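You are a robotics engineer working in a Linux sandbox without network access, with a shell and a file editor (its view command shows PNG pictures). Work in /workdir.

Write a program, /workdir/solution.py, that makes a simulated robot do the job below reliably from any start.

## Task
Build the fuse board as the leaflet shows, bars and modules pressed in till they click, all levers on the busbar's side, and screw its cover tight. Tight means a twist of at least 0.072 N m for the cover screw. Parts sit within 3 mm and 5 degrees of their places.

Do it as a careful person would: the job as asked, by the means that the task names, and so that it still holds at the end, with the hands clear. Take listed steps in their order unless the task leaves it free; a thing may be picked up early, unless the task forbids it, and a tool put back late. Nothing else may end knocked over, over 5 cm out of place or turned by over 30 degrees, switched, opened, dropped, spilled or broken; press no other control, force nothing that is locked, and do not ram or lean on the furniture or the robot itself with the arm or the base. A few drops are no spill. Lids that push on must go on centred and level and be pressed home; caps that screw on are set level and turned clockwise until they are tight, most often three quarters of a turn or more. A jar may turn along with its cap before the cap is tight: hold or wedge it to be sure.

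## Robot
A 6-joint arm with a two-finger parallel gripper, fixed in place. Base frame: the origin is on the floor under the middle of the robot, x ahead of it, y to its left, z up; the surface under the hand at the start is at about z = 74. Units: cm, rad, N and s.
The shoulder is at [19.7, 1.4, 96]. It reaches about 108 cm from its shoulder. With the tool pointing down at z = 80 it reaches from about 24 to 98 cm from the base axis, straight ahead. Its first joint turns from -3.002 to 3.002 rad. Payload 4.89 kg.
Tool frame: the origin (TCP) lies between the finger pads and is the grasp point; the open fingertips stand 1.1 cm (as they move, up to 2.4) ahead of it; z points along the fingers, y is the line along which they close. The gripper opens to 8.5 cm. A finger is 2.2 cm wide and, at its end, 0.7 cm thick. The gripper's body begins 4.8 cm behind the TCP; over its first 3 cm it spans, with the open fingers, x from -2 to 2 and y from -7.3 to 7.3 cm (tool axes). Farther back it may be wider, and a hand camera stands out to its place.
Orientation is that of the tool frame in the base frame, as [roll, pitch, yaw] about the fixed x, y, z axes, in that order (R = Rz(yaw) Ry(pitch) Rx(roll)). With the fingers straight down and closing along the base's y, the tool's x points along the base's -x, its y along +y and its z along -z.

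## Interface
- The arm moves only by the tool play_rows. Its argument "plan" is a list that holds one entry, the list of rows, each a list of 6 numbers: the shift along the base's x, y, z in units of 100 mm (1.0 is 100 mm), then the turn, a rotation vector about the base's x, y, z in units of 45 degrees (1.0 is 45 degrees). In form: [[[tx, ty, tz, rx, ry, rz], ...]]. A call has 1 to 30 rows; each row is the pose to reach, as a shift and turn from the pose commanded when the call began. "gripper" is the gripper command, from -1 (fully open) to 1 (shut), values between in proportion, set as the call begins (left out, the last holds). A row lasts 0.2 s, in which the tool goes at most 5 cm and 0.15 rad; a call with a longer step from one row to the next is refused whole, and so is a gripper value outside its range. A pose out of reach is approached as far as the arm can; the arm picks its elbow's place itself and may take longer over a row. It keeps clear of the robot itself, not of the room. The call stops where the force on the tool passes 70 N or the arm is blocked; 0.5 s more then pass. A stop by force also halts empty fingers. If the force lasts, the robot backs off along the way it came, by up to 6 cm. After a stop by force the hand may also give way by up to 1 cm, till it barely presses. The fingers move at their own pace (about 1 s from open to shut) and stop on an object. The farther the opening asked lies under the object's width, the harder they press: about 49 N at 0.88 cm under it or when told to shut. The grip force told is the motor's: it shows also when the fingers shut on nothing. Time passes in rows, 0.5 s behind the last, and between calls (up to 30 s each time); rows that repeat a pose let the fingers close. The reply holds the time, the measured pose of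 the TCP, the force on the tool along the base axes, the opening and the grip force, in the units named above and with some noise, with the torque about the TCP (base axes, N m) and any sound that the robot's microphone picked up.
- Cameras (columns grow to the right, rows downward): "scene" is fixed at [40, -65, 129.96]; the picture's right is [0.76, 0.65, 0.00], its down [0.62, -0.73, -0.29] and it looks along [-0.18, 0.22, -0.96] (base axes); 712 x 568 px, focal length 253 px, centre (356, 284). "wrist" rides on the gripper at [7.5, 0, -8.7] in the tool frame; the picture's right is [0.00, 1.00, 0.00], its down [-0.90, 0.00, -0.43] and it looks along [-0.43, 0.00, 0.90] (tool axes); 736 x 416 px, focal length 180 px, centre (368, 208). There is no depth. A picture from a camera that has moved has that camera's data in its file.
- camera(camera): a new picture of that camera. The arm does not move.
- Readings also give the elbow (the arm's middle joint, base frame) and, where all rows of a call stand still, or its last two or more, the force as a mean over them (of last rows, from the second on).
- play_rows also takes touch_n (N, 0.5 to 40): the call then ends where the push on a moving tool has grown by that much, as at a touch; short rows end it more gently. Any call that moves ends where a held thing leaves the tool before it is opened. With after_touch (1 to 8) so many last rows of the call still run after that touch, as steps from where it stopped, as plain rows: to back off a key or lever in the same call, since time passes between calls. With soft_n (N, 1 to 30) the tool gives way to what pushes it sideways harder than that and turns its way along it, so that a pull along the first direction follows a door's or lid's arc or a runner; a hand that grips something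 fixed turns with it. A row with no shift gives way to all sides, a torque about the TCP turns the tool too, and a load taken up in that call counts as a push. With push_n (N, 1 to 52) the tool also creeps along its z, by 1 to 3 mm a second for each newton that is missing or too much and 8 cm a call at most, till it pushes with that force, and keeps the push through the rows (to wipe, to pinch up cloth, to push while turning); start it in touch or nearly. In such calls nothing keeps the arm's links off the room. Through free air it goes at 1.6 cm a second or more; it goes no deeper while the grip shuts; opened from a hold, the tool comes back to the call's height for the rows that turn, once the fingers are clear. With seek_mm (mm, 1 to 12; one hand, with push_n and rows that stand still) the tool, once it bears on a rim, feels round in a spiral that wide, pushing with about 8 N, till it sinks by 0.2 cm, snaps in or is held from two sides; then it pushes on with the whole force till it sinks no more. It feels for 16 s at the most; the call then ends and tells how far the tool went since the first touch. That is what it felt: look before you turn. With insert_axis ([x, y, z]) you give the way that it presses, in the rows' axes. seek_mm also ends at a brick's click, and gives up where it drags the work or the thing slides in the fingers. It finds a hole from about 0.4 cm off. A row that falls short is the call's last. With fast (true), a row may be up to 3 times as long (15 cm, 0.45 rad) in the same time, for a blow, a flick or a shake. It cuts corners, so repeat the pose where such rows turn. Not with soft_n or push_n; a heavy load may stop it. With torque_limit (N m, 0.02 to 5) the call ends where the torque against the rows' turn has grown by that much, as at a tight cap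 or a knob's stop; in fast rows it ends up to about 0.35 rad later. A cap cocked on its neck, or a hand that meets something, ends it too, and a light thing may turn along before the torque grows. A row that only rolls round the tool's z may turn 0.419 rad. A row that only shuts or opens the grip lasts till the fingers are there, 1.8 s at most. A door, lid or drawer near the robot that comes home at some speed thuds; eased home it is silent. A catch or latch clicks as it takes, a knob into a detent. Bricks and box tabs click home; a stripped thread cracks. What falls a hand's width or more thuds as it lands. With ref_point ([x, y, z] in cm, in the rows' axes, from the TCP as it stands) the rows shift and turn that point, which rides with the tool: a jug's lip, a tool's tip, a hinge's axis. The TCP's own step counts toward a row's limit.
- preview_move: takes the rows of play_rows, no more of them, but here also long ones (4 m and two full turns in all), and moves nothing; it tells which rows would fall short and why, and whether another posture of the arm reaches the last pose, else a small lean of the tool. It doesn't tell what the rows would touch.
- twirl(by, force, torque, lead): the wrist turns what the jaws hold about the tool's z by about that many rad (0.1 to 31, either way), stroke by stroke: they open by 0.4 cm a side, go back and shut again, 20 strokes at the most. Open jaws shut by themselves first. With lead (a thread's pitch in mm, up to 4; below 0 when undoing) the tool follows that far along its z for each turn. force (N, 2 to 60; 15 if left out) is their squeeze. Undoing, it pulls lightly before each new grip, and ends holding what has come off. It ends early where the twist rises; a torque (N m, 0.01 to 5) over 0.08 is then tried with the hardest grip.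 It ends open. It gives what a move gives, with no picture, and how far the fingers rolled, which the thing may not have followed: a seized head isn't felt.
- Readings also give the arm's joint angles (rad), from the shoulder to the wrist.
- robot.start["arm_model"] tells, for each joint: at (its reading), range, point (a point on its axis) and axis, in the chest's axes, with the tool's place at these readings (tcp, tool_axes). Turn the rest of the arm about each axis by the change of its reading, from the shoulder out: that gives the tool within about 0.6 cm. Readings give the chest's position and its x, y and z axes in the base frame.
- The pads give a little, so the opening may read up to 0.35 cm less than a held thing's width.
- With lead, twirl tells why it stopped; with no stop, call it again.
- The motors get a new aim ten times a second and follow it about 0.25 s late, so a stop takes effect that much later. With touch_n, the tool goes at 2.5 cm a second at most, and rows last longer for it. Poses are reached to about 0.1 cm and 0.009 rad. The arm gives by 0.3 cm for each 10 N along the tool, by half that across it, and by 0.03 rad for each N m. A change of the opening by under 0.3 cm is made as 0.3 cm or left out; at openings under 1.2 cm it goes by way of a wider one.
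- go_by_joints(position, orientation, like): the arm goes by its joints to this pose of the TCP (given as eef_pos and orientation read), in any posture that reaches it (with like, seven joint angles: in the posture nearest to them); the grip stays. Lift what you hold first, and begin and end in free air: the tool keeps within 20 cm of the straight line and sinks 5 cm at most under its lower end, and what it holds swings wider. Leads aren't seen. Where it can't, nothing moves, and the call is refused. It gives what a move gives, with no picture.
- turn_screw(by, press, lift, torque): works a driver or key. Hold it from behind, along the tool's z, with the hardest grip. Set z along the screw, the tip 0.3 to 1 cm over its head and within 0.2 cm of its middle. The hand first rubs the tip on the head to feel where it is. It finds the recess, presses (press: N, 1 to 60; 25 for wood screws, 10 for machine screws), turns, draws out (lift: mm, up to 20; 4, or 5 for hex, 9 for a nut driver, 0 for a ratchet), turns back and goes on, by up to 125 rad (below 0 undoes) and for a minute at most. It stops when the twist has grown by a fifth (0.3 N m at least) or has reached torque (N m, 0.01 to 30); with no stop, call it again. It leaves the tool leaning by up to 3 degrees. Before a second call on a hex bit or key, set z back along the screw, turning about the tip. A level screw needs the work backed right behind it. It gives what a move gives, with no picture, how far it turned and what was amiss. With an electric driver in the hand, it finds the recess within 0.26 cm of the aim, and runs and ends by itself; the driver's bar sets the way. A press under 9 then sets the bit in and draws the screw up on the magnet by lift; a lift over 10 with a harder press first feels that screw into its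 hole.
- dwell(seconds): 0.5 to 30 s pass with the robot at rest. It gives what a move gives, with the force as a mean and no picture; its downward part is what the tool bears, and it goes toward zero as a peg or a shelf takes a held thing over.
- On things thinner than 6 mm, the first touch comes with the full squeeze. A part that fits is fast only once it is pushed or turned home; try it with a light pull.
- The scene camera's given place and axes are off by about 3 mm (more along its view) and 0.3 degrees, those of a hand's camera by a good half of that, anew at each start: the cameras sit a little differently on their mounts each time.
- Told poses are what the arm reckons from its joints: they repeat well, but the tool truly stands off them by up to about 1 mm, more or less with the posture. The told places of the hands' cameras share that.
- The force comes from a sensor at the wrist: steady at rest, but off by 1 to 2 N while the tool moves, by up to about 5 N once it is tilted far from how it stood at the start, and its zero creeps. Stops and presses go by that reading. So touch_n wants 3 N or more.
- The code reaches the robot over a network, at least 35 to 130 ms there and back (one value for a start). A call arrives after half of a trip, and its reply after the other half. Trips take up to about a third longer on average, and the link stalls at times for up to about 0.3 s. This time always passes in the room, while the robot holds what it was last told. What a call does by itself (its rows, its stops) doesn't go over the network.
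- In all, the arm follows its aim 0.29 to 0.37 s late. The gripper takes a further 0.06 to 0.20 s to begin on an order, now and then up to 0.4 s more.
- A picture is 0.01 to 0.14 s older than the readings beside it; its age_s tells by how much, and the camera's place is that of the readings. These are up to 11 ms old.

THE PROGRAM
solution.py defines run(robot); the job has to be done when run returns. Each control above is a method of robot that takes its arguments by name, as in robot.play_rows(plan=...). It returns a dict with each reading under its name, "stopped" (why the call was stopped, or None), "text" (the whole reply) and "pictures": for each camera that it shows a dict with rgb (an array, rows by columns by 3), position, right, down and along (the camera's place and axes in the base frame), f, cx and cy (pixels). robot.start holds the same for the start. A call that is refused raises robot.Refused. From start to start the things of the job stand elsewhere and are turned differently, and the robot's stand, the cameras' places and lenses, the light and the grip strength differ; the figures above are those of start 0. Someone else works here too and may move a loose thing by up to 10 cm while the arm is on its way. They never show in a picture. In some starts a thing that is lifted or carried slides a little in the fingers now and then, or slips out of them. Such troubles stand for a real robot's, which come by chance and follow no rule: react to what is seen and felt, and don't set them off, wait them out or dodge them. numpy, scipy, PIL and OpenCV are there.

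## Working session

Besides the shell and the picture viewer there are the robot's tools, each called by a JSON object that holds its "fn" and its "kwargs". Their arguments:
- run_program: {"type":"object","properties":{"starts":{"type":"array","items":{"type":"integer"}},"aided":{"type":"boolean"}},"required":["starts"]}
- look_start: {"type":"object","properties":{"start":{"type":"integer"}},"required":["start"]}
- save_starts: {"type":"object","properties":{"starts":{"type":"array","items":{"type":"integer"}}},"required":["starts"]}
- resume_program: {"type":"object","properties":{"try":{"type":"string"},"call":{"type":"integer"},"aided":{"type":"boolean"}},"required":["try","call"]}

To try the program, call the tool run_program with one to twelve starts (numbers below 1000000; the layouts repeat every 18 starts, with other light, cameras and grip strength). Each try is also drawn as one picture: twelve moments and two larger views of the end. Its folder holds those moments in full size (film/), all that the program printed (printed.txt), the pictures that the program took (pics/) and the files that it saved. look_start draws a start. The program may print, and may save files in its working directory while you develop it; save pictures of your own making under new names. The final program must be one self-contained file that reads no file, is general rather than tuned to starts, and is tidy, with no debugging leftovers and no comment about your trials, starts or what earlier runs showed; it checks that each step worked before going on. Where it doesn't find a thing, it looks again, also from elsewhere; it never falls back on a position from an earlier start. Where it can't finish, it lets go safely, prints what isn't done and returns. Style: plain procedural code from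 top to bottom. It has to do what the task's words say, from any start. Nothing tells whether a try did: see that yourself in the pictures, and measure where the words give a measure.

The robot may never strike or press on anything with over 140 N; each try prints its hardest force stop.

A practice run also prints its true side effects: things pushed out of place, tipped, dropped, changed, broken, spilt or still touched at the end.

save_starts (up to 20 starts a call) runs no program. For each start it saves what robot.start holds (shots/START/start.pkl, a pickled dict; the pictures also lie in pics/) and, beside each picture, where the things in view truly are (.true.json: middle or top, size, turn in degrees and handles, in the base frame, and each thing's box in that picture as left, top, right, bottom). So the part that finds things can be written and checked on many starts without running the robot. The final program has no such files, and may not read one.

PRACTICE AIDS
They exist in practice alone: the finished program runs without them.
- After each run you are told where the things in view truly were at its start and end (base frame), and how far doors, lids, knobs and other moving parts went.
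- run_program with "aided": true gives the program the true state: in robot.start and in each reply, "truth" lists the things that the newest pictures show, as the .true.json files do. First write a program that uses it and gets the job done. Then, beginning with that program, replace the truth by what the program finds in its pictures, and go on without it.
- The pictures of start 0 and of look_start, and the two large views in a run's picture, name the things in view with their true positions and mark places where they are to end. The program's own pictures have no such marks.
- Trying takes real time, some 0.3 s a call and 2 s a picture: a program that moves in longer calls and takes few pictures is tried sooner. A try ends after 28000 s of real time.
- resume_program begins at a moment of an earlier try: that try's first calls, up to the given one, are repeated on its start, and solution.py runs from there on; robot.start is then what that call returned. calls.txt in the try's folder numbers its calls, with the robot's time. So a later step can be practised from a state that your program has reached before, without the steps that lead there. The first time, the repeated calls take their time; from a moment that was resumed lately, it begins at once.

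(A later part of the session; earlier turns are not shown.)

```bash
cd /workdir && cat src/c_parts.py src/e_world.py
```

```text
# ---------------------------------------------------------------- the parts

WOOD, ORANGE, RED, YELLOW, GREEN, BLUE, PALE, DARK, STEEL, BRASS, HOLE, PLAIN, NOT_WOOD, WARMTH, UNSEEN = range(15)


def block(colour, x, y, z):
    """A coloured box. Each extent is a half size or a pair of bounds."""
    return colour, np.transpose([(-s, s) if np.isscalar(s) else sorted(s) for s in (x, y, z)])


def decal(colour, x, y, z):
    return block(colour, x, y, (z - 0.04, z + 0.002))


def around(middle, half):
    return middle - half, middle + half


def mirrored(axis, *blocks):
    return list(blocks) + [(colour, np.sort(bounds * (1 - 2 * AXES[axis]), 0)) for colour, bounds in blocks]


def edges_of(colours, bounds, spacing):
    """Points along the edges that show, and the direction of the edge at each."""
    points, ways = [], []
    for low, high in bounds:
        for a, b, c in ((0, 1, 2), (1, 2, 0), (2, 0, 1)):
            if high[a] - low[a] < 0.25:
                continue
            count = max(1, int((high[a] - low[a]) / spacing))
            along = low[a] + (np.arange(count) + 0.5) / count * (high[a] - low[a])
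            for u in (low[b], high[b]):
                for v in (low[c], high[c]):
                    on = along[:, None] * AXES[a] + u * AXES[b] + v * AXES[c]
                    probes = on[:, None, None] + 0.03 * np.array([[i * AXES[b] + j * AXES[c]] for i in (-1, 1) for j in (-1, 1)])
                    inside = ((probes > bounds[:, 0]) & (probes < bounds[:, 1])).all(3)
                    paint = np.where(inside.any(2), colours[::-1][inside[:, :, ::-1].argmax(2)], -1)
                    filled, ordered = (paint >= 0).sum(1), np.sort(paint, 1)
                    shows = (filled % 2 == 1) | ((filled == 2) & (ordered[:, 2] != ordered[:, 3]))
                    points.append(on[shows])
                    ways.append(np.tile(AXES[a], (shows.sum(), 1)))
    return np.vstack(points), np.vstack(ways)


def kind_of(name, blocks, rests, grain=0.25):
    """A kind of thing: how it looks, the room that it takes, and the ways in which it can rest on the bench."""
    colours, bounds = np.array([b[0] for b in blocks]), np.array([b[1] for b in blocks])
    boxes, shown = solids(bounds), colours != UNSEEN
    bulk = boxes[boxes[:, 3:6].min(1) > 0.05]
    middle = (bounds.min((0, 1)) + bounds.max((0, 1))) / 2
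    rests = [shift(*-apply(T, middle)[:2], T[2, 3] or -lowest(moved(T, bulk))) @ pose(T[:3, :3]) for T in rests]
    points, ways = edges_of(colours[shown], bounds[shown], 1.2 * grain)
    return Record(name=name, blocks=blocks, boxes=boxes[shown], colours=colours[shown], bulk=bulk, points=points, ways=ways,
                           middle=middle, radius=np.linalg.norm(bounds.max((0, 1)) - middle), rests=rests, grain=grain, grasps=[])


def module(name, half, colour):
    return kind_of(name, [block(PALE, half, 4.09, (0.48, 4.68)), block(PALE, half, 2.22, (4.68, 7.0)),
                          *mirrored(1, block(PALE, half, (1.82, 4.09), (0, 0.48))),
                          block(colour, half - 0.21, (-1.5, -0.42), (7.0, 7.75)), decal(colour, half - 0.1, (0.2, 0.9), 7.0)],
                   [UPRIGHT, spin(1, 90), spin(1, -90)])


def bar(name, colour):
    """From above, the body shows too little beside the brass for its colour to be seen."""
    heads = [decal(PLAIN, around(0.885 * (k - 3.5), 0.26), 0.26, 2.44) for k in range(8)]
    return kind_of(name, [block(colour, 4.0, 0.6, (0, 1.5)), decal(BRASS, 4.0, 0.6, 1.5), block(BRASS, 3.7, 0.45, (1.5, 2.4)), *heads],
                   [UPRIGHT, spin(0, 90)])


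def trough(colour, x, y, half):
    return ([block(colour, around(x, half + 0.22), around(y + s * 0.8, 0.11), (1.6, 3.7)) for s in (-1, 1)]
            + [block(colour, around(x + s * (half + 0.11), 0.11), around(y, 0.69), (1.6, 3.7)) for s in (-1, 1)]
            + [block(colour, around(x, half), around(y, 0.69), (1.6, 3.25))])


UPRIGHT = np.eye(4)
MARKS = [(GREEN, -7.2, 0.7), (GREEN, -5.4, 0.7), (BLUE, -3.6, 0.7), (BLUE, -1.8, 0.7),
         (ORANGE, 0, 0.7), (ORANGE, 1.8, 0.7), (YELLOW, 4.5, 1.6), (RED, 8.1, 1.6)]
CASE = kind_of("case", [
    block(WOOD, 15, 11.2, (0, 1.3)), block(PALE, 13, 10, (1.3, 1.6)), block(PALE, 13, (-10, -9.73), (1.6, 7.4)),
    block(PALE, 13, (9.73, 10), (1.6, 4.4)), block(PALE, 4.2, (9.73, 10), (4.4, 7.4)), block(PALE, 10, 1.7, (1.6, 3.04)),
    *mirrored(0, block(PALE, (12.73, 13), 9.73, (1.6, 7.4)), block(PALE, (7.8, 13), (9.73, 10), (4.4, 7.4)),
              block(PALE, (10, 10.57), 1.9, (1.6, 4.55)), block(UNSEEN, around(11.7, 0.5), 0.5, (1.6, 7.4))),
    *trough(GREEN, -5.6, 6.6, 4.1), *trough(BLUE, 5.6, 6.6, 4.1), *trough(PALE, -1.8, -6.6, 7.59),
    *[decal(colour, around(x, half), 1.2, 3.04) for colour, x, half in MARKS]], [UPRIGHT], 0.5)
COVER = kind_of("cover", [
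    *mirrored(1, block(PALE, 13.42, (2.42, 10.4), (0.8, 1.1)), block(PALE, 10, (2.43, 3.31), (1.1, 2.6)),
              block(PALE, 13.42, (10.15, 10.4), (0, 0.8))),
    *mirrored(0, block(PALE, (10.09, 13.42), 2.42, (0.8, 1.1)), block(PALE, (13.17, 13.42), 10.15, (0, 0.8))),
    decal(YELLOW, 10.05, (-9.32, -6.81), 1.1)], [UPRIGHT], 0.5)
BUSBAR = kind_of("busbar", [
    block(DARK, 7.5, 0.6, (0, 1.6)), block(ORANGE, 7.2, 0.25, (1.6, 1.9)), block(UNSEEN, 7.5, 0.6, (1.6, 2.6)),
    *[block(ORANGE, around(1.8 * k - 6.3, 0.27), 0.25, (1.9, 2.6)) for k in range(8)]], [UPRIGHT, spin(0, 90), spin(1, 90)])
ENTRY = kind_of("cable entry", [*mirrored(1, block(DARK, 2.3, (0.22, 0.69), (0, 3.4))), block(DARK, 1.71, 0.22, (0.4, 3.4))],
                [UPRIGHT, spin(0, 90)])
BLANK = kind_of("blanking module", [block(PALE, 0.88, 2.22, (0.48, 6.95)), *mirrored(1, block(PLAIN, 0.88, (1.82, 2.22), (0, 0.48)))],
                [UPRIGHT, spin(1, 90)])
EARTH_BAR, NEUTRAL_BAR = bar("earth bar", GREEN), bar("neutral bar", BLUE)
MAIN_SWITCH, LEAKAGE_SWITCH = module("main switch", 1.78, RED), module("earth leakage switch", 1.78, YELLOW)
ORANGE_BREAKER, BLUE_BREAKER, GREEN_BREAKER = (module(name + " lever breaker", 0.88, colour)
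                                               for name, colour in (("orange", ORANGE), ("blue", BLUE), ("green", GREEN)))
SCREW = kind_of("screw", [block(STEEL, 0.02, 0.4, 0.155), block(STEEL, 0.02, 0.2, (-1.355, -0.155)),
                          block(UNSEEN, 0.4, 0.4, 0.155), block(UNSEEN, 0.2, 0.2, (-1.355, -0.155))],
                [shift(z=0.42) @ spin(1, 80.5)], 0.15)
DRIVER = kind_of("screwdriver", [
    block(STEEL, 0.02, 0.25, (0, 10.2)), block(YELLOW, 0.02, 1.3, (10.2, 12.7)), block(DARK, 0.02, 1.55, (12.7, 19.2)),
    block(YELLOW, 0.02, 1.4, (19.2, 20.7)), block(UNSEEN, 0.25, 0.25, (0, 10.2)), block(UNSEEN, 1.6, 1.6, (10.2, 20.7))],
    [shift(z=0.535) @ spin(1, 86.9)], 0.32)
SCREW_STAND = kind_of("screw stand", [block(WOOD, 3.7, 1.7, (0, 1.2)), *mirrored(0, decal(HOLE, around(2, 0.25), 0.25, 1.2))], [UPRIGHT])
LEAFLET = kind_of("leaflet", [block(PALE, 21, (0, 33), (-0.4, 0))], [spin(0, 60)], 1.0)


# ---------------------------------------------------------------- finding things

STOCK = [(CASE, 1), (COVER, 1), (LEAFLET, 1), (DRIVER, 1), (MAIN_SWITCH, 1), (LEAKAGE_SWITCH, 1), (EARTH_BAR, 1), (NEUTRAL_BAR, 1),
         (GREEN_BREAKER, 2), (BLUE_BREAKER, 2), (ORANGE_BREAKER, 2), (BUSBAR, 1), (BLANK, 1), (ENTRY, 2), (SCREW_STAND, 1), (SCREW, 2)]


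def obstacles(*but):
    """The room that the things on the bench take, but for those named."""
    return np.vstack([NO_BOXES] + [moved(t.pose, t.kind.bulk) for t in world.things if t not in (arm.held, *but)])


def free_level():
    """The height over which there is nothing but the leaflet."""
    boxes = obstacles(*[t for t in world.things if t.kind is LEAFLET])
    return max([world.bench + world.headroom, *(boxes[:, 2] + extent(boxes)[:, 2] + 1.5)])


def middle_of(thing):
    return apply(thing.pose, thing.kind.middle)


def astray(thing):
    """Whether a thing lies otherwise than in one of its rests on the bench."""
    return not any(np.allclose(raised(thing.pose, -world.bench)[2], rest[2], atol=0.01) for rest in thing.kind.rests)


def look(camera="wrist"):
    world.view = view_of(camera, arm.robot.camera(camera=camera)["pictures"][camera])
    return world.view


def vantage(place, away, lean, side, roll):
    """The tool pose whose camera is so far from the place, leaning from over it to a side counted from the robot's."""
    return (pose(place=place) @ spin(2, heading(arm.base - place) + side) @ spin(1, lean) @ spin(2, roll - side)
            @ tool_down((0, 0, 0), 0) @ shift(*(-CAMERA - (0, 0, away))))


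def look_from(choices):
    """A view from the first of these tool poses that is free; None if there is none."""
    boxes, outline = obstacles(), grasping_outline()
    for T in choices:
        high = hover(T)
        if reachable(T) and reachable(high) and gap(np.vstack([moved(T, outline), moved(high, outline), arm_outline(T)]), boxes) > 1.5:
            travel(T)
            return look()
    return None


def look_at(place, away, rolls=(0, 60, -60, 120, -120)):
    """A view of a place from as straight above as may be; after a trouble, from a little aside."""
    side, least = (world.dice.uniform(-90, 90), 9) if world.whim else (0, 0)
    return look_from(vantage(place, away + more, lean, side * (lean == least), roll)
                     for lean in (least, 12, 24, 36) for more in (0, 5) for roll in rolls)


def bench_outline(views):
    """The rectangle of the bench's size with the most wood just inside its front and side edges, and the least just outside them."""
    length, depth, half, fits = 120, 70, 130, []
    wood = np.sqrt(plan_view(views, WARMTH, np.r_[arm.base[:2] - half, world.bench], (2 * half, 2 * half), 1.0))
    for yaw in np.arange(-100, 100, 0.5):
        frame = spin(2, yaw) @ shift(15, -half)
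        turned = cv2.warpAffine(wood, (shift(half, half) @ frame)[:2, [0, 1, 3]], (100, 2 * half), flags=cv2.WARP_INVERSE_MAP | cv2.INTER_LINEAR)
        front, side = (cv2.boxFilter(cv2.Sobel(turned, -1, *way, ksize=5), -1, size, anchor=(0, 0), normalize=False)
                       for way, size in (((1, 0), (1, length)), ((0, 1), (30, 1))))
        score = (front + side)[:-length] - side[length:]
        y, x = np.unravel_index(score.argmax(), score.shape)
        fits.append((score.max(), pose(place=arm.base) @ frame @ shift(x, y)))
    corners = apply(max(fits, key=lambda f: f[0])[1], [(0, 0, 0), (depth, 0, 0), (depth, length, 0), (0, length, 0)])
    return np.float32(corners[:, :2])


def bench_bounds(margin):
    """Two corners that span the bench, as far as the arm reaches, and a margin."""
    return np.maximum(world.outline.min(0), arm.base[:2] - 108) - margin, np.minimum(world.outline.max(0), arm.base[:2] + 108) + margin


def sweep(radius, away=34):
    """Looks down on the bench from places along an arc about the robot."""
    places = [np.r_[arm.base[:2] + radius * spin(2, a)[:2, 0], world.bench] for a in np.arange(-90, 90, np.degrees(away * 0.62 / radius))]
    places = [p for p in places if cv2.pointPolygonTest(world.outline, tuple(p[:2]), True) > -6]
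    if places and np.linalg.norm(places[-1] - arm.at[:3, 3]) < np.linalg.norm(places[0] - arm.at[:3, 3]):
        places.reverse()
    world.views += filter(None, [look_at(place, away) for place in places])


def find(kind, views, low, high, others, count=1):
    """Up to so many poses at which the views show a thing of this kind, each with its score, the best first."""
    rated, found = [], []
    for rest in kind.rests:
        for T in search(kind, rest, views, low, high, 4 + 3 * count, others):
            sharpest = sorted(views, key=lambda v: -sample(v.weight, project(v, apply(T, [kind.middle])))[0, 0])[:12 if kind is LEAFLET else 4]
            T, share = register(kind, T, sharpest, others, 2.5 * kind.grain)
            if repeats(kind, T) and share > 0.25:
                T, share = fit(kind, best_along(kind, T, sharpest[0], others), sharpest, others, reaches=[1.5])
            if kind is ENTRY and T[2, 2] < 0.5:
                T = right_way_up(T, sharpest, others)
            rated.append((share * likeness(kind, T, views, others), T))
    for score, T in sorted(rated, key=lambda r: -r[0]):
        if len(found) < count and score > 0.05 and gap(moved(T, kind.bulk), others) > -0.3:
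            found.append((score, T))
            others = np.vstack([others, moved(T, kind.bulk)])
    return found


def take_stock(stock):
    """Adds the things of these kinds that the survey's views show."""
    for kind, count in stock:
        for score, T in find(kind, world.views, *bench_bounds(max(3, kind.radius - 10)), obstacles(), count):
            world.things += [Record(kind=kind, pose=T, score=score)] * bool(score > 0.15 or kind.radius < 15)


def calibrate(case):
    """Finds how the hand's camera sits on its mount, and the bench's height, from views of the case all round."""
    place = middle_of(case)
    views = [look_from(vantage(place, 24 + more, lean, side, roll + turn) for more in (0, 6) for turn in (0, 25, -25))
             for lean, side, roll in ((0, 0, 0), (30, 0, 80), (28, -90, 140), (28, 90, -80), (15, 0, -140))]
    views = [view for view in views if view]
    found = find(CASE, views, place[:2] - 14, place[:2] + 14, NO_BOXES) if len(views) > 1 else []
    if not found:
        raise Trouble("the case was not seen well enough")
    T, reaches = align(CASE, found[0][1], views, NO_BOXES, 0.5), (4, 3, 2, 1.5, 1.5, 1.5)
    T, _ = fit(CASE, T, views, freedom=np.eye(6)[[0, 1, 2, 5]], reaches=reaches, mount=True)
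    if abs(T[2, 3] - world.bench) > 0.3:
        world.bench = T[2, 3]
    T[2, 3] = world.bench
    case.pose, _ = fit(CASE, T, views, reaches=reaches[2:], mount=True)


def survey():
    """Looks the bench over, and lists what is on it."""
    for radius in (56, 42, 68):
        world.outline = bench_outline(world.views)
        sweep(radius)
        world.things = []
        take_stock(STOCK[:3])
        if {CASE, LEAFLET} <= {thing.kind for thing in world.things}:
            break
    else:
        raise Trouble("the case and the leaflet were not found")
    world.case = world.things[0]
    calibrate(world.case)
    sweep(82)
    world.outline = bench_outline(world.views)
    world.things = [world.case]
    take_stock(STOCK[1:])
    world.headroom = 12.0
    for thing in world.things:
        doubtful = thing.kind is SCREW or thing.kind.grasps and thing.score < 0.3
        if doubtful and not confirm(thing, thing.pose) and not seek(thing, world.views):
            forget(thing)


def refit(thing, view, slack=0.5):
    """Corrects a thing's pose from one view. Returns whether the view bore it out. Long, thin things keep their place lengthwise."""
    if thing.kind is SCREW:
        return sample(view.shades[STEEL], project(view, apply(thing.pose, np.outer([-1.1, -0.8, -0.5, -0.2, 0], UP)))).mean() > 100
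    T, share = register(thing.kind, thing.pose, [view], np.vstack([obstacles(thing), moved(arm.at, arm.load)]), slack)
    if share > 0.36:
        lengthwise = (repeats(thing.kind, T), False, thing.kind is DRIVER)
        thing.pose = T @ shift(*(inverse(T) @ thing.pose)[:3, 3] * lengthwise)
    return share > 0.36


def confirm(thing, T):
    """Looks closely at where a thing is thought to rest. Returns whether it does."""
    kind, place = thing.kind, apply(T, thing.kind.middle)
    view, least = look_at(place, 15 + kind.radius), 0.15 if kind in (CASE, EARTH_BAR, NEUTRAL_BAR, DRIVER) else 0.33
    if view and kind is SCREW:
        T = screw_in(view, place, obstacles(thing))
    else:
        found = find(kind, [view], place[:2] - 3, place[:2] + 3, obstacles(thing)) if view else []
        T = found[0][1] if found and found[0][0] > least else None
    if T is not None:
        thing.pose = T
    return T is not None


def seek(thing, views, place=np.zeros(3), around_it=300):
    """Looks closely at the likeliest spots that the views show for a thing, till it is found."""
    low, high = np.clip([place[:2] - around_it, place[:2] + around_it], *bench_bounds(3))
    return (low < high - 2).all() and any(confirm(thing, T) for _, T in find(thing.kind, views, low, high, obstacles(thing), 4))


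def seek_nearby(thing):
    place = np.r_[middle_of(thing)[:2], world.bench]
    views = [look_at(place, 32, rolls) for rolls in ((-70, -30, 0), (70, 30, 0))]
    return seek(thing, [view for view in views if view], place, 16)


def seek_everywhere(thing):
    for away, radii in ((34, (56, 82)), (24, (48, 62, 76, 90))):
        world.views = [look("scene")]
        for radius in radii:
            sweep(radius, away)
        if seek(thing, world.views):
            return True
    return False


def locate(thing):
    """Makes sure of a thing's pose by a close look. If it isn't there, looks around it, then all over the bench."""
    if thing is world.case:
        view = look_at(thing.pose[:3, 3], 32)
        found = view and refit(thing, view, 1.0) or seek_nearby(thing) or seek_everywhere(thing)
    else:
        found = not astray(thing) and confirm(thing, thing.pose) or find_again(thing)
    if not found:
        raise Trouble(f"the {thing.kind.name} was not found")


def forget(thing):
    world.things = [t for t in world.things if t is not thing]


def check_around(place):
    """Finds anew each thing near a place that the last view shows to have left its spot. Returns whether all were in their spots."""
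    gone = []
    for thing in world.things:
        kind, others = thing.kind, obstacles(thing)
        if kind.grasps and kind is not SCREW and thing is not arm.held and np.linalg.norm(middle_of(thing) - place) < 18 + kind.radius:
            if in_sight(world.view, apply(thing.pose, kind.points), others).mean() > 0.75:
                gone += [thing] * bool(fit(kind, thing.pose, [world.view], others)[1] < 0.22)
    for thing in gone:
        find_again(thing)
    return not gone


def thing_of(kind):
    """The loose thing of a kind to take next: one that lies astray, else the nearest. If none is known, looks for one."""
    if not any(thing.kind is kind for thing in world.things):
        locate(Record(kind=kind, pose=raised(world.case.pose, 10)))
    return min((t for t in world.things if t.kind is kind), key=lambda t: (not astray(t), np.linalg.norm(middle_of(t) - arm.base)))
```

```bash
cd /workdir && cat src/ee_stray.py; cat exp/trace.py; cat build.sh
```

```text
# ---------------------------------------------------------------- finding things that have fallen

QUARTER_TURNS = Rotation.create_group("O").as_matrix()
SIGHT_LINES = np.array([unit(v) for v in np.indices((8, 8, 8)).reshape(3, -1).T - 3.5 if abs(v).max() > 3])
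LOOKS_LIKE = {PALE: [PLAIN], STEEL: [PLAIN, STEEL], BRASS: [BRASS, WOOD, YELLOW, PLAIN], ORANGE: [ORANGE, RED]}
TONES = np.float32([[1, 0, 0.33], [-1, -1, 0.33], [0, 1, 0.33]])


def skin_of(kind, count=120):
    """Points on a thing's faces and on its edges, and how much each counts when the thing is seen along each of the sight lines."""
    rounded, dice = kind in (SCREW, DRIVER), world.dice
    boxes = kind.bulk if rounded else kind.boxes[kind.boxes[:, 3:6].min(1) > 0.05]
    areas = np.repeat(boxes[:, 3:6].prod(1, keepdims=True) / boxes[:, 3:6], 2)
    faces = dice.choice(len(areas), 30 * count, p=areas / areas.sum())
    normals = AXES[faces // 2 % 3] * (faces % 2 * 2 - 1)[:, None]
    points = boxes[faces // 6, :3] + boxes[faces // 6, 3:6] * np.where(normals, normals, dice.uniform(-1, 1, normals.shape))
    bare = ~(abs((points + 0.01 * normals)[:, None] - boxes[:, :3]) < boxes[:, 3:6]).all(2).any(1)
    apart = np.linalg.norm(np.maximum(abs(points[:, None] - kind.boxes[:, :3]) - kind.boxes[:, 3:6] - 0.01, 0), axis=2)
    colours = kind.colours[::-1][apart[:, ::-1].argmin(1)]
    chance = bare / np.sqrt(np.bincount(colours)[colours])
    on, along = dice.choice(len(points), count, False, chance / chance.sum()), dice.permutation(len(kind.points))[:count]
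    points, normals = np.vstack([points[on], kind.points[along]]), normals[on]
    shown = np.array([np.isinf(first_hit(points, np.tile(sight, (len(points), 1)), boxes, -0.03)[0]) for sight in SIGHT_LINES])
    if rounded:
        shown[:, count:] = True
        points[:, :2] *= abs(points[:, :2]).max(1, keepdims=True) / np.linalg.norm(points[:, :2], axis=1, keepdims=True)
    counts = shown * np.c_[np.maximum(SIGHT_LINES @ normals.T, 0) * 4, np.full((len(SIGHT_LINES), len(along)), count / len(along) / (1 + rounded))]
    return Record(points=np.float32(points - kind.middle), colours=colours[on], axes=kind.ways[along].argmax(1), counts=np.float32(counts / count))


def depth_in(view, others):
    """For each pixel, how far off the bench and the known things are, and whether it is the bare bench that should show."""
    rows, columns = view.weight.shape
    eye, ways = eye_of(view)[:3, 3], rays(view, np.arange(0.5, columns, 2), np.arange(0.5, rows, 2)[:, None])
    depth, low = (eye[2] - world.bench) / np.maximum(-ways[..., 2], 0.01), arm.base[:2] - 150
    bare = sample(cv2.erode(footprints([world.outline], low, (300, 300), 1.0), None), (eye + depth[..., None] * ways)[..., :2] - low)
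    for box in np.vstack([others, view.robot]):
        corners = apply(inverse(eye_of(view)), corners_of(box[None])[0])
        if corners[:, 2].max() > 1:
            pixels = (view.f * corners[:, :2] / np.maximum(corners[:, 2:], 0.5) + view.centre) / 2
            (left, top), (right, bottom) = np.int32(np.clip([pixels.min(0), pixels.max(0) + 2], 0, depth.shape[::-1]))
            part = np.s_[top:bottom, left:right]
            far = first_hit(eye, ways[part].reshape(-1, 3), box[None])[0].reshape(depth[part].shape)
            depth[part] = np.minimum(depth[part], far)
            bare[part] &= np.isinf(far)
    depth, bare = (cv2.resize(image, (columns, rows), interpolation=cv2.INTER_NEAREST) for image in (np.float32(depth), cv2.erode(bare, None)))
    return np.pad(np.where(view.weight > 0, depth, -np.inf)[1:-1, 1:-1], 1, constant_values=-np.inf), bare


def edges_in(tones):
    """The strength of the edges in a picture, for each of eight directions."""
    across, down = (cv2.Sobel(tones, -1, *way) / 8 for way in ((1, 0), (0, 1)))
    xx, yy, xy = ((a * b).sum(2) for a, b in ((across, across), (down, down), (across, down)))
    strength, slant = np.sqrt(xx + yy), np.arctan2(2 * xy, xx - yy) / 2 + np.pi / 2
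    return [strength * ramp(np.cos(2 * (slant - k * np.pi / 8)), 0.5, 0.85) for k in range(8)]


def clues_in(view, others, before=None):
    """What a view shows that isn't one of the known things, as areas and as edges. On the bare bench that is all but wood;
    elsewhere it is what has changed since an earlier view of the case, where a soft shadow counts for little."""
    depth, bare = depth_in(view, others)
    tones = np.log(cv2.GaussianBlur(view.rgb, (0, 0), 0.6) + 12) @ TONES
    news, edges = np.where(bare, view.shades[NOT_WOOD] / np.float32(255), bool(before)), edges_in(tones)
    if before:
        lens = np.array([[view.f, 0, view.centre[0]], [0, view.f, view.centre[1]], [0, 0, 1]])
        now, then = (lens @ (inverse(eye_of(v)) @ raised(T, 5))[:3, [0, 1, 3]] for v, T in ((view, world.case.pose), (before, before.case)))
        old = cv2.warpPerspective(before.rgb, now @ np.linalg.inv(then), bare.shape[::-1], borderMode=cv2.BORDER_REPLICATE)
        old = np.log(cv2.GaussianBlur(old * np.median((view.rgb + 1) / (old + 1)), (0, 0), 0.6) + 12) @ TONES
        more, less = tones - cv2.dilate(old, None), cv2.erode(old, None) - tones
        edges = [edge - cv2.dilate(known, None) for edge, known in zip(edges, edges_in(old))]
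        change = np.maximum.reduce([ramp(np.maximum(more, less)[..., :2].max(2), 0.05, 0.2), ramp(more[..., 2], 0.03, 0.15), ramp(less[..., 2], 0.08, 0.8)])
        news = news * change
    near = cv2.dilate(news, None, iterations=2) if not before else 1
    return Record(view=view, depth=depth, news=news, edges=[near * ramp(edge, 0.008, 0.04) for edge in edges])


def pixels_of(view, seen):
    """Row and column of points given in the camera's frame; those outside the picture go to its rim."""
    rows, columns = view.weight.shape
    scale = np.float32(view.f) / np.maximum(seen[..., 2], 1)
    return (np.clip(np.int32(seen[..., 1] * scale + np.float32(view.centre[1] + 0.5)), 0, rows - 1),
            np.clip(np.int32(seen[..., 0] * scale + np.float32(view.centre[0] + 0.5)), 0, columns - 1))


def cast_votes(clue, skin, blur):
    """Sets out how much each pixel speaks for a face of each colour, and for an edge in each direction."""
    clue.votes = np.zeros((UNSEEN + 8, *clue.news.shape), np.float32)
    for colour in set(skin.colours):
        shades = [clue.view.shades[c] for c in LOOKS_LIKE.get(colour, [colour])]
        unnoticed = 0.4 if colour in (PALE, PLAIN) else 0.2
        clue.votes[colour] = (0.15 + 0.85 * np.max(shades, 0) / 255) * (unnoticed + (1 - unnoticed) * clue.news) - 0.5
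    for k, edge in enumerate(clue.edges):
        clue.votes[UNSEEN + k] = 2.5 * np.minimum(cv2.GaussianBlur(edge, (0, 0), blur) * (1 + 0.4 * blur), 1) - 0.5


def merit(skin, turns, places, clues, filled):
    """For many poses of a thing at once, how much of its faces and edges the views bear out,
    less what would stick in known things, and less if nothing is under it."""
    turns, places = np.float32(turns), np.float32(places)
    points = skin.points @ turns.transpose(0, 2, 1) + places[:, None]
    cells = np.clip(np.int32((points - filled.low) / filled.grain), 0, np.int32(filled.cells.shape) - 1)
    inside, borne = (filled.cells[cells[..., 0], cells[..., 1], np.maximum(cells[..., 2] - down, 0)] for down in (0, 3))
    total = -6.0 * inside.mean(1) - 0.12 * ~borne.any(1)
    for clue in clues:
        eye = np.float32(eye_of(clue.view))
        seen, middle, axes = (points - eye[:3, 3]) @ eye[:3, :3], (places - eye[:3, 3]) @ eye[:3, :3], eye[:3, :3].T @ turns
        ways = axes[:, :2] - middle[:, :2, None] / middle[:, 2:, None] * axes[:, 2:]
        slants = UNSEEN + np.int32(np.arctan2(ways[:, 1], ways[:, 0]) / np.pi * 8 + 8.5) % 8
        layers = np.hstack([np.tile(skin.colours, (len(turns), 1)), slants[:, skin.axes]])
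        at, counts = pixels_of(clue.view, seen), skin.counts[(((eye[:3, 3] - places)[:, None] @ turns)[:, 0] @ SIGHT_LINES.T).argmax(1)]
        total += (counts * (seen[..., 2] < clue.depth[at] + 0.2) * clue.votes[(layers, *at)]).sum(1) / len(clues)
    return total


def filled_cells(others, low, high, grain=0.2):
    """A grid between two corners that tells where the bench and the known things are."""
    cells = np.zeros(np.int32((high - low) / grain), bool)
    cells[:, :, :int((world.bench - low[2]) / grain)] = True
    for box, reach in zip(others, extent(others)):
        first, last = np.clip(np.int32((box[:3] + [-reach, reach + grain] - low) / grain), 0, cells.shape)
        spots = np.moveaxis(np.indices(last - first), 0, -1) * grain + low + (first + 0.5) * grain
        cells[first[0]:last[0], first[1]:last[1], first[2]:last[2]] |= (abs((spots - box[:3]) @ box[6:].reshape(3, 3)) < box[3:6] - 0.1).all(3)
    return Record(cells=cells, low=np.float32(low), grain=grain)


def likely_places(kind, clues, low, high, count):
    """Places between two corners, drawn by how clearly the views agree that something new is there."""
    places, total, seen_by = world.dice.uniform(low, high, (200000, 3)), 0, 1.0
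    for clue in clues:
        seen = apply(inverse(eye_of(clue.view)), places)
        at = pixels_of(clue.view, seen)
        open_to_view = (seen[:, 2] > 1) & (seen[:, 2] < clue.depth[at])
        news = cv2.GaussianBlur(clue.news, (0, 0), min(0.25 * kind.radius, 1.2) * clue.view.f / 25)
        total, seen_by = total + open_to_view * (np.log(0.05 + news[at]) + 3), seen_by + open_to_view
    chance = np.exp(5 * total / seen_by)
    return places[world.dice.choice(len(places), count, p=chance / chance.sum())]


def levelled(kind, turns):
    """The turns, those of a round thing rolled so that its y lies level."""
    if kind not in (SCREW, DRIVER):
        return turns
    y = np.cross(UP + 1e-4, turns[..., 2])
    y /= np.linalg.norm(y, axis=-1, keepdims=True)
    return np.stack([np.cross(y, turns[..., 2]), y, turns[..., 2]], -1)


def any_pose(kind, guess, clues, low, high, others):
    """The pose between two corners, turned any way, that suits the clues best, and its score.
    Many poses are bettered by ever smaller random steps; some start from straight under the guess."""
    dice, skin, views = world.dice, skin_of(kind), [clue.view for clue in clues]
    filled = filled_cells(others, low - (kind.radius, kind.radius, 0.6), high + kind.radius)
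    turns, places = Rotation.random(8000, random_state=dice).as_matrix(), likely_places(kind, clues, low, high, 8000)
    turns[:2000], places[:2000, :2] = guess[:3, :3], apply(guess, kind.middle)[:2] + dice.normal(0, 0.7, (2000, 2))
    places[:2000, 2] = dice.uniform(low[2], high[2], 2000)
    for count, rounds, size, blur in ((8000, 2, 1.0, 5), (2500, 8, 0.8, 4), (700, 25, 0.5, 3), (250, 50, 0.3, 2), (80, 60, 0.15, 1)):
        for clue in clues:
            cast_votes(clue, skin, blur)
        turns = levelled(kind, turns)
        scores = merit(skin, turns, places, clues, filled)
        best = np.argsort(-scores)[:count]
        turns, places, scores = turns[best], places[best], scores[best]
        if count < 1000:
            turns[-72:], places[-72:], scores[-72:] = np.tile(turns[0] @ QUARTER_TURNS, (3, 1, 1)), places[0], -np.inf
        for _ in range(rounds):
            steps = dice.normal(0, size, (count, 6)) * dice.random((count, 1)) * (dice.random((count, 6)) < 0.6)
            new_turns = levelled(kind, turns @ rotation_matrix(steps[:, 3:] * min(0.7, 4 / kind.radius)))
            new_places = np.clip(places + 0.3 * min(kind.radius, 6) * (turns @ steps[:, :3, None])[..., 0], low, high)
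            new_scores = merit(skin, new_turns, new_places, clues, filled)
            better = new_scores > scores
            turns[better], places[better], scores[better] = new_turns[better], new_places[better], new_scores[better]
    rated, tried = [], []
    for k in np.argsort(-scores):
        T = pose(turns[k], places[k]) @ pose(place=-kind.middle)
        if len(tried) < 8 and all(degrees_between(T, S) > 5 or distance(T, S) > 0.4 for S in tried):
            tried.append(T)
            T, share = (T, 0.5) if kind in (SCREW, DRIVER) else fit(kind, T, views, others, np.eye(6), (3.5, 2.5, 1.5, 1.5))
            rated.append((merit(skin, T[None, :3, :3], apply(T, [kind.middle]), clues, filled)[0], share, T))
    score, share, T = max(rated, key=lambda r: r[0] + r[1])
    return right_way_up(T, views, others) if kind is ENTRY else T, score * share


def views_round(place, away=30):
    """Views of a place from four sides."""
    views = [look_from(vantage(place, away + more, lean, side, roll + turn) @ shift(away / 10)
                       for lean in (20, 10) for more in (0, 5) for turn in (0, 40, -40))
             for side, roll in ((45, 45), (-135, 45), (135, -45), (-45, -45))]
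    return [view for view in views if view]


def refit_case(views):
    """Corrects the case's pose from views of it. Returns whether they bore it out."""
    T, share = register(world.case.kind, world.case.pose, views, obstacles(world.case), 1.0)
    if share > 0.25:
        world.case.pose = T
    return share > 0.25


def picture_case():
    """Keeps views of the case as it is now, to tell later what has fallen into it."""
    set_opening(FULL_OPENING)
    views = views_round(world.case.pose[:3, 3])
    if not refit_case(views):
        locate(world.case)
        views = views_round(world.case.pose[:3, 3])
    for view in views:
        view.case = world.case.pose
    world.album = views


def seek_any_pose(thing, clues, low, high, least):
    """Looks for a thing, however it lies, between two corners of the bench. Returns whether it was found."""
    kind = thing.kind
    T, score = any_pose(kind, thing.pose, clues, np.r_[low, world.bench], np.r_[high, world.bench + 12], obstacles(thing))
    if score > least:
        thing.pose = T
        for rest in kind.rests:
            as_high = abs(middle_of(thing)[2] - world.bench - apply(rest, kind.middle)[2]) < 0.5
            if as_high and (kind is SCREW or np.allclose(abs(T[2, :3]), abs(rest[2, :3]), atol=0.14)):
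                confirm(thing, T)
                break
    return score > least


def seek_in_case(thing, least=0.13):
    """Takes the kept views of the case once more, and looks for the thing in what has changed."""
    case = world.case
    set_opening(FULL_OPENING)
    for _ in range(2):
        known = case.pose
        pairs = [(look_from([known @ inverse(before.case) @ before.tool]), before) for before in world.album]
        pairs = [pair for pair in pairs if pair[0]]
        if not refit_case([view for view, _ in pairs]):
            confirm(case, known) or seek_nearby(case)
        if distance(known, case.pose) < 0.3 and degrees_between(known, case.pose) < 1:
            break
    clues = [clues_in(view, obstacles(thing), before) for view, before in pairs]
    return bool(clues) and seek_any_pose(thing, clues, case.pose[:2, 3] - 22, case.pose[:2, 3] + 22, least)


def seek_on_bench(thing, place, least=0.13):
    """Looks from all sides for a thing that lies near a place in any way."""
    clues = [clues_in(view, obstacles(thing)) for view in views_round(np.r_[place[:2], world.bench])]
    return bool(clues) and seek_any_pose(thing, clues, place[:2] - 16, place[:2] + 16, least)


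def seek_odd_spots(thing):
    """Looks closely at the spots where the last views of the whole bench show something that is not known."""
    clues, (low, high) = [clues_in(view, obstacles(thing)) for view in world.views[1:]], bench_bounds(0)
    places = likely_places(thing.kind, clues, np.r_[low, world.bench], np.r_[high, world.bench + 4], 400)
    for _ in range(4):
        if len(places):
            near = np.linalg.norm(places - places[:, None], axis=2) < 6
            place = places[near[near.sum(1).argmax()]].mean(0)
            if seek_on_bench(thing, place):
                return True
            places = places[np.linalg.norm(places - place, axis=1) > 14]
    return False


def find_again(thing):
    """Looks ever more widely for a thing that is not where it was. It stays off the list of things if it isn't found."""
    forget(thing)
    place = middle_of(thing)
    by_case = (abs(apply(inverse(world.case.pose), place)[:2]) < (20, 17)).all()
    found = (by_case and seek_in_case(thing) or seek_nearby(thing) or not by_case and seek_in_case(thing) or seek_on_bench(thing, place)
             or seek_everywhere(thing) or seek_odd_spots(thing) or seek_in_case(thing, 0.05))
    world.things += [thing] * bool(found)
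    return found



import pickle, time, traceback, sys
LOG = Record(share=0, shares=[], n=0, truth=None, calls=0, file=open('log.txt','w'), t0=time.time(), depth=0)
def log(*a): print(f"{LOG.calls:4d} {'  '*LOG.depth}", *a, file=LOG.file, flush=True)
def fmt(T): return f"{T[:3,3].round(2)} yaw {heading(T[:3,0]):.1f} up {T[2,:3].round(2)}"
def state(name):
    pickle.dump(dict(things=[(t.kind.name,t.pose,getattr(t,'score',1)) for t in world.things],outline=getattr(world,'outline',None),mount=world.mount['wrist'],tints=world.tints,bench=world.bench,
        base=arm.base,more=dict(home=world.home),calls=LOG.calls,blocks=world.case.kind.blocks if hasattr(world,'case') else None),open(name,'wb'))
def look(camera="wrist"):
    r = arm.robot.camera(camera=camera); p = r["pictures"][camera]; LOG.n += 1; LOG.calls += 1; LOG.truth = r.get('truth')
    d = {k: v for k, v in p.items() if k != 'rgb'}
    d.update(png=cv2.imencode('.png', p['rgb'])[1], cam=camera, at=arm.at, opening=arm.opening, load=arm.load, mount=world.mount['wrist'], truth=r.get('truth'),
             tints=world.tints, things=[(t.kind.name, t.pose) for t in world.things], held=arm.held and (arm.held.kind.name, arm.grip))
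    pickle.dump(d, open(f'view_{LOG.n:03d}.pkl', 'wb'))
    world.view = view_of(camera, p); world.view.n = LOG.n
    return world.view
def err(kind,T):
    if not LOG.truth: return ''
    c=apply(T,kind.middle if kind.name!='case' else CASE.middle); m=[q for q in LOG.truth if kind.name in q['name'] and (kind.name!='cover' or 'screw' not in q['name'])]
    if not m: return ''
    q=min(m,key=lambda q:np.linalg.norm(c-q['centre'])); return f"err {(c-q['centre']).round(2)} tyaw {q.get('yaw')} tilt {q.get('tilt')}"
_note=note
def note(reply):
    LOG.calls+=1; _note(reply)
    extra=[l for l in reply['text'].split('\n') if l.startswith('heard')]
    if getattr(LOG,'verbose',0) or extra or (reply.get('stopped') and 'as was asked' not in reply['stopped']) or 'out of reach' in reply['text']: log('   .',arm.at[:3,3].round(2),'F',arm.force,'w',arm.opening,reply.get('stopped'),extra)
def traced(name,show):
    f=globals()[name]
    def g(*a,**k):
        LOG.depth+=1
        try: r=f(*a,**k)
        except Trouble as e: LOG.depth-=1; log(name,'TROUBLE',e); raise
        LOG.depth-=1; s=show(r,*a,**k)
        if s: log(name,s)
        return r
    globals()[name]=g
_find=find
def find(kind,*a):
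    r=_find(kind,*a); log('find',kind.name,[(round(float(s),2),T[:2,3].round(1).tolist()) for s,T in r]); return r
_fit=fit
def fit(*a,**k):
    r=_fit(*a,**k); LOG.share=round(float(r[1]),2); LOG.shares=getattr(LOG,'shares',[])[-30:]+[LOG.share]; return r
traced('confirm',lambda r,t,T,*a: f"{t.kind.name} {r} view {LOG.n} {fmt(t.pose)} {err(t.kind,t.pose)}")
_refit=refit
def refit(t,v,*a):
    T=t.pose; r=_refit(t,v,*a); log('refit',t.kind.name,r,LOG.share,'view',LOG.n,'moved',(t.pose-T)[:2,3].round(2),round(degrees_between(t.pose,T),1),err(t.kind,t.pose)); return r
_check_grip=check_grip
def check_grip(v):
    g=arm.grip; _check_grip(v); log('grip',LOG.shares[-2:],'view',LOG.n,'changed',(apply(arm.grip,arm.held.kind.middle)-apply(g,arm.held.kind.middle)).round(2),round(degrees_between(arm.grip,g),1),err(arm.held.kind,arm.at@arm.grip))
_check_around=check_around
def check_around(p):
    LOG.shares=[]; r=_check_around(p); log('neighbours',LOG.shares[:14],r); return r
def tfmt(r): return r and f"last {r.last} w {r.grasp.width} back {(-r.grasp.pose[:3,2]).round(2)} open {r.opening:.1f}/{r.release:.1f} to {fmt(r.place)} q {joints_for(r.place@r.grasp.pose).round(1)}"
traced('plan',lambda r,t,*a,**k: f"{t.kind.name} {tfmt(r)}")
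traced('pick',lambda r,t,g,o: f"{t.kind.name} w {arm.opening} grip {arm.reply['grip_force']}")
traced('put',lambda r,*a,**k: "done")
_feel=feel
def feel(T,*a):
    r=_feel(T,*a)
    if r and sys._getframe(1).f_code.co_name!='tap': log('  touch',round(height_over(T),2),'over aim; z',round(arm.at[2,3]-world.bench,2),'F',arm.force)
    return r
traced('seat',lambda r,s,T: f"{s.kind.name} h {height_over(T):.2f} off {(world.case.pose[:3,:2].T@(arm.at-T)[:3,3]).round(2)}")
traced('press',lambda r,*a: f"{r} z {arm.at[2,3]-world.bench:.2f}")
traced('tap',lambda r,T,*a: f"{r:.2f} at {apply(inverse(world.case.pose),apply(arm.at@arm.grip,(0,0,0))).round(2)} F {arm.force}")
traced('recover',lambda r: "done")
def after(r,*a):
    state(f'state_{LOG.calls-1:04d}.pkl'); return f"DONE {a[0].kind.name if a and hasattr(a[0],'kind') else ''} t {arm.reply['t']:.0f} real {time.time()-LOG.t0:.0f} cpu {time.process_time():.0f}"
traced('install',after); traced('set_screw',after); traced('survey',after)

def gfmt(): b=arm.grip[:3,2]; return f"tip {arm.grip[:3,3].round(2)} lean {np.degrees(np.arctan2(-b[0],-b[2])):.1f} len {driver_length():.2f} w {arm.opening} view {LOG.n}"
traced('see_tip',lambda r,*a: gfmt()); traced('stand_on_cover',lambda r: gfmt()); traced('swivel',lambda r,*a: gfmt())
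traced('drive',lambda r,*a: 'done'); traced('tighten',lambda r,*a: after(r)); traced('put_back',lambda r,*a: after(r)); traced('head_height',lambda r,*a: f"{r:.2f}")
_note2=note
def note(reply):
    tq=getattr(arm,'reply',reply)['torque'][2]; _note2(reply)
    if 'turned' in reply and arm.held: log(f"screw turned {reply['turned']} twist {reply['torque'][2]-tq:.2f} tip",apply(inverse(world.case.pose)@arm.at,arm.grip[:3,3]).round(2),reply['stopped'],f"real {time.time()-LOG.t0:.0f}")
_persist=persist
def persist(job,*d):
    n=[0]
    def job2(*d):
        n[0]+=1
        if time.time()-LOG.t0>12000: raise SystemError('gave up (debug)')
        return job(*d)
    return _persist(job2,*d)

def cfmt(t): return f"{apply(inverse(world.case.pose),middle_of(t)).round(1)} tilt {np.degrees(np.arccos(np.clip(t.pose[2,2],-1,1))):.0f}"
_clues_in=clues_in
def clues_in(v,o,b=None):
    c=_clues_in(v,o,b); c.ids=(getattr(v,'n',None),b and b.n,b and b.case); return c
_any_pose=any_pose
def any_pose(kind,guess,clues,low,high,others):
    T,s=_any_pose(kind,guess,clues,low,high,others); LOG.any=getattr(LOG,'any',0)+1
    pickle.dump(dict(kind=kind.name,guess=guess,ids=[c.ids for c in clues],low=low,high=high,others=others,T=T,score=s,case=world.case.pose),open(f'any_{LOG.any}.pkl','wb')); state(f'astate_{LOG.any}.pkl')
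    log('any',LOG.any,kind.name,'case' if clues[0].ids[1] else 'bench',len(clues),f'score {s:.2f}',cfmt(Record(kind=kind,pose=T)),err(kind,T)); return T,s
_refit_case=refit_case
def refit_case(views):
    T=world.case.pose; r=_refit_case(views); log('album',len(views),r,LOG.shares[-2:],'view',LOG.n,'moved',(world.case.pose-T)[:2,3].round(2),round(degrees_between(world.case.pose,T),1),err(world.case.kind,world.case.pose)); return r
traced('find_again',lambda r,t: f"{t.kind.name} {r} astray {astray(t)} {cfmt(t)}")
traced('pinch',lambda r,t,g: f"{t.kind.name} cost {g.cost:.1f} open {g.opening:.1f} lean {np.degrees(np.arccos(-g.tool[2,2])):.0f} h {height_over(g.tool):.2f} w {arm.opening}")
traced('nudge',lambda r,t,d: f"{t.kind.name} cost {d.cost:.1f} by {(world.case.pose[:3,:2].T@d.way[:3,3]).round(1)}")
traced('rescue',lambda r,t: f"{t.kind.name} done astray {astray(t)}"); traced('press_in',lambda r,*a:'done'); traced('seek_everywhere',lambda r,t: f"{t.kind.name} {r}")
#!/bin/bash
# usage: build.sh [extra files]
cd /workdir; cat src/*.py "$@" > solution.py
```

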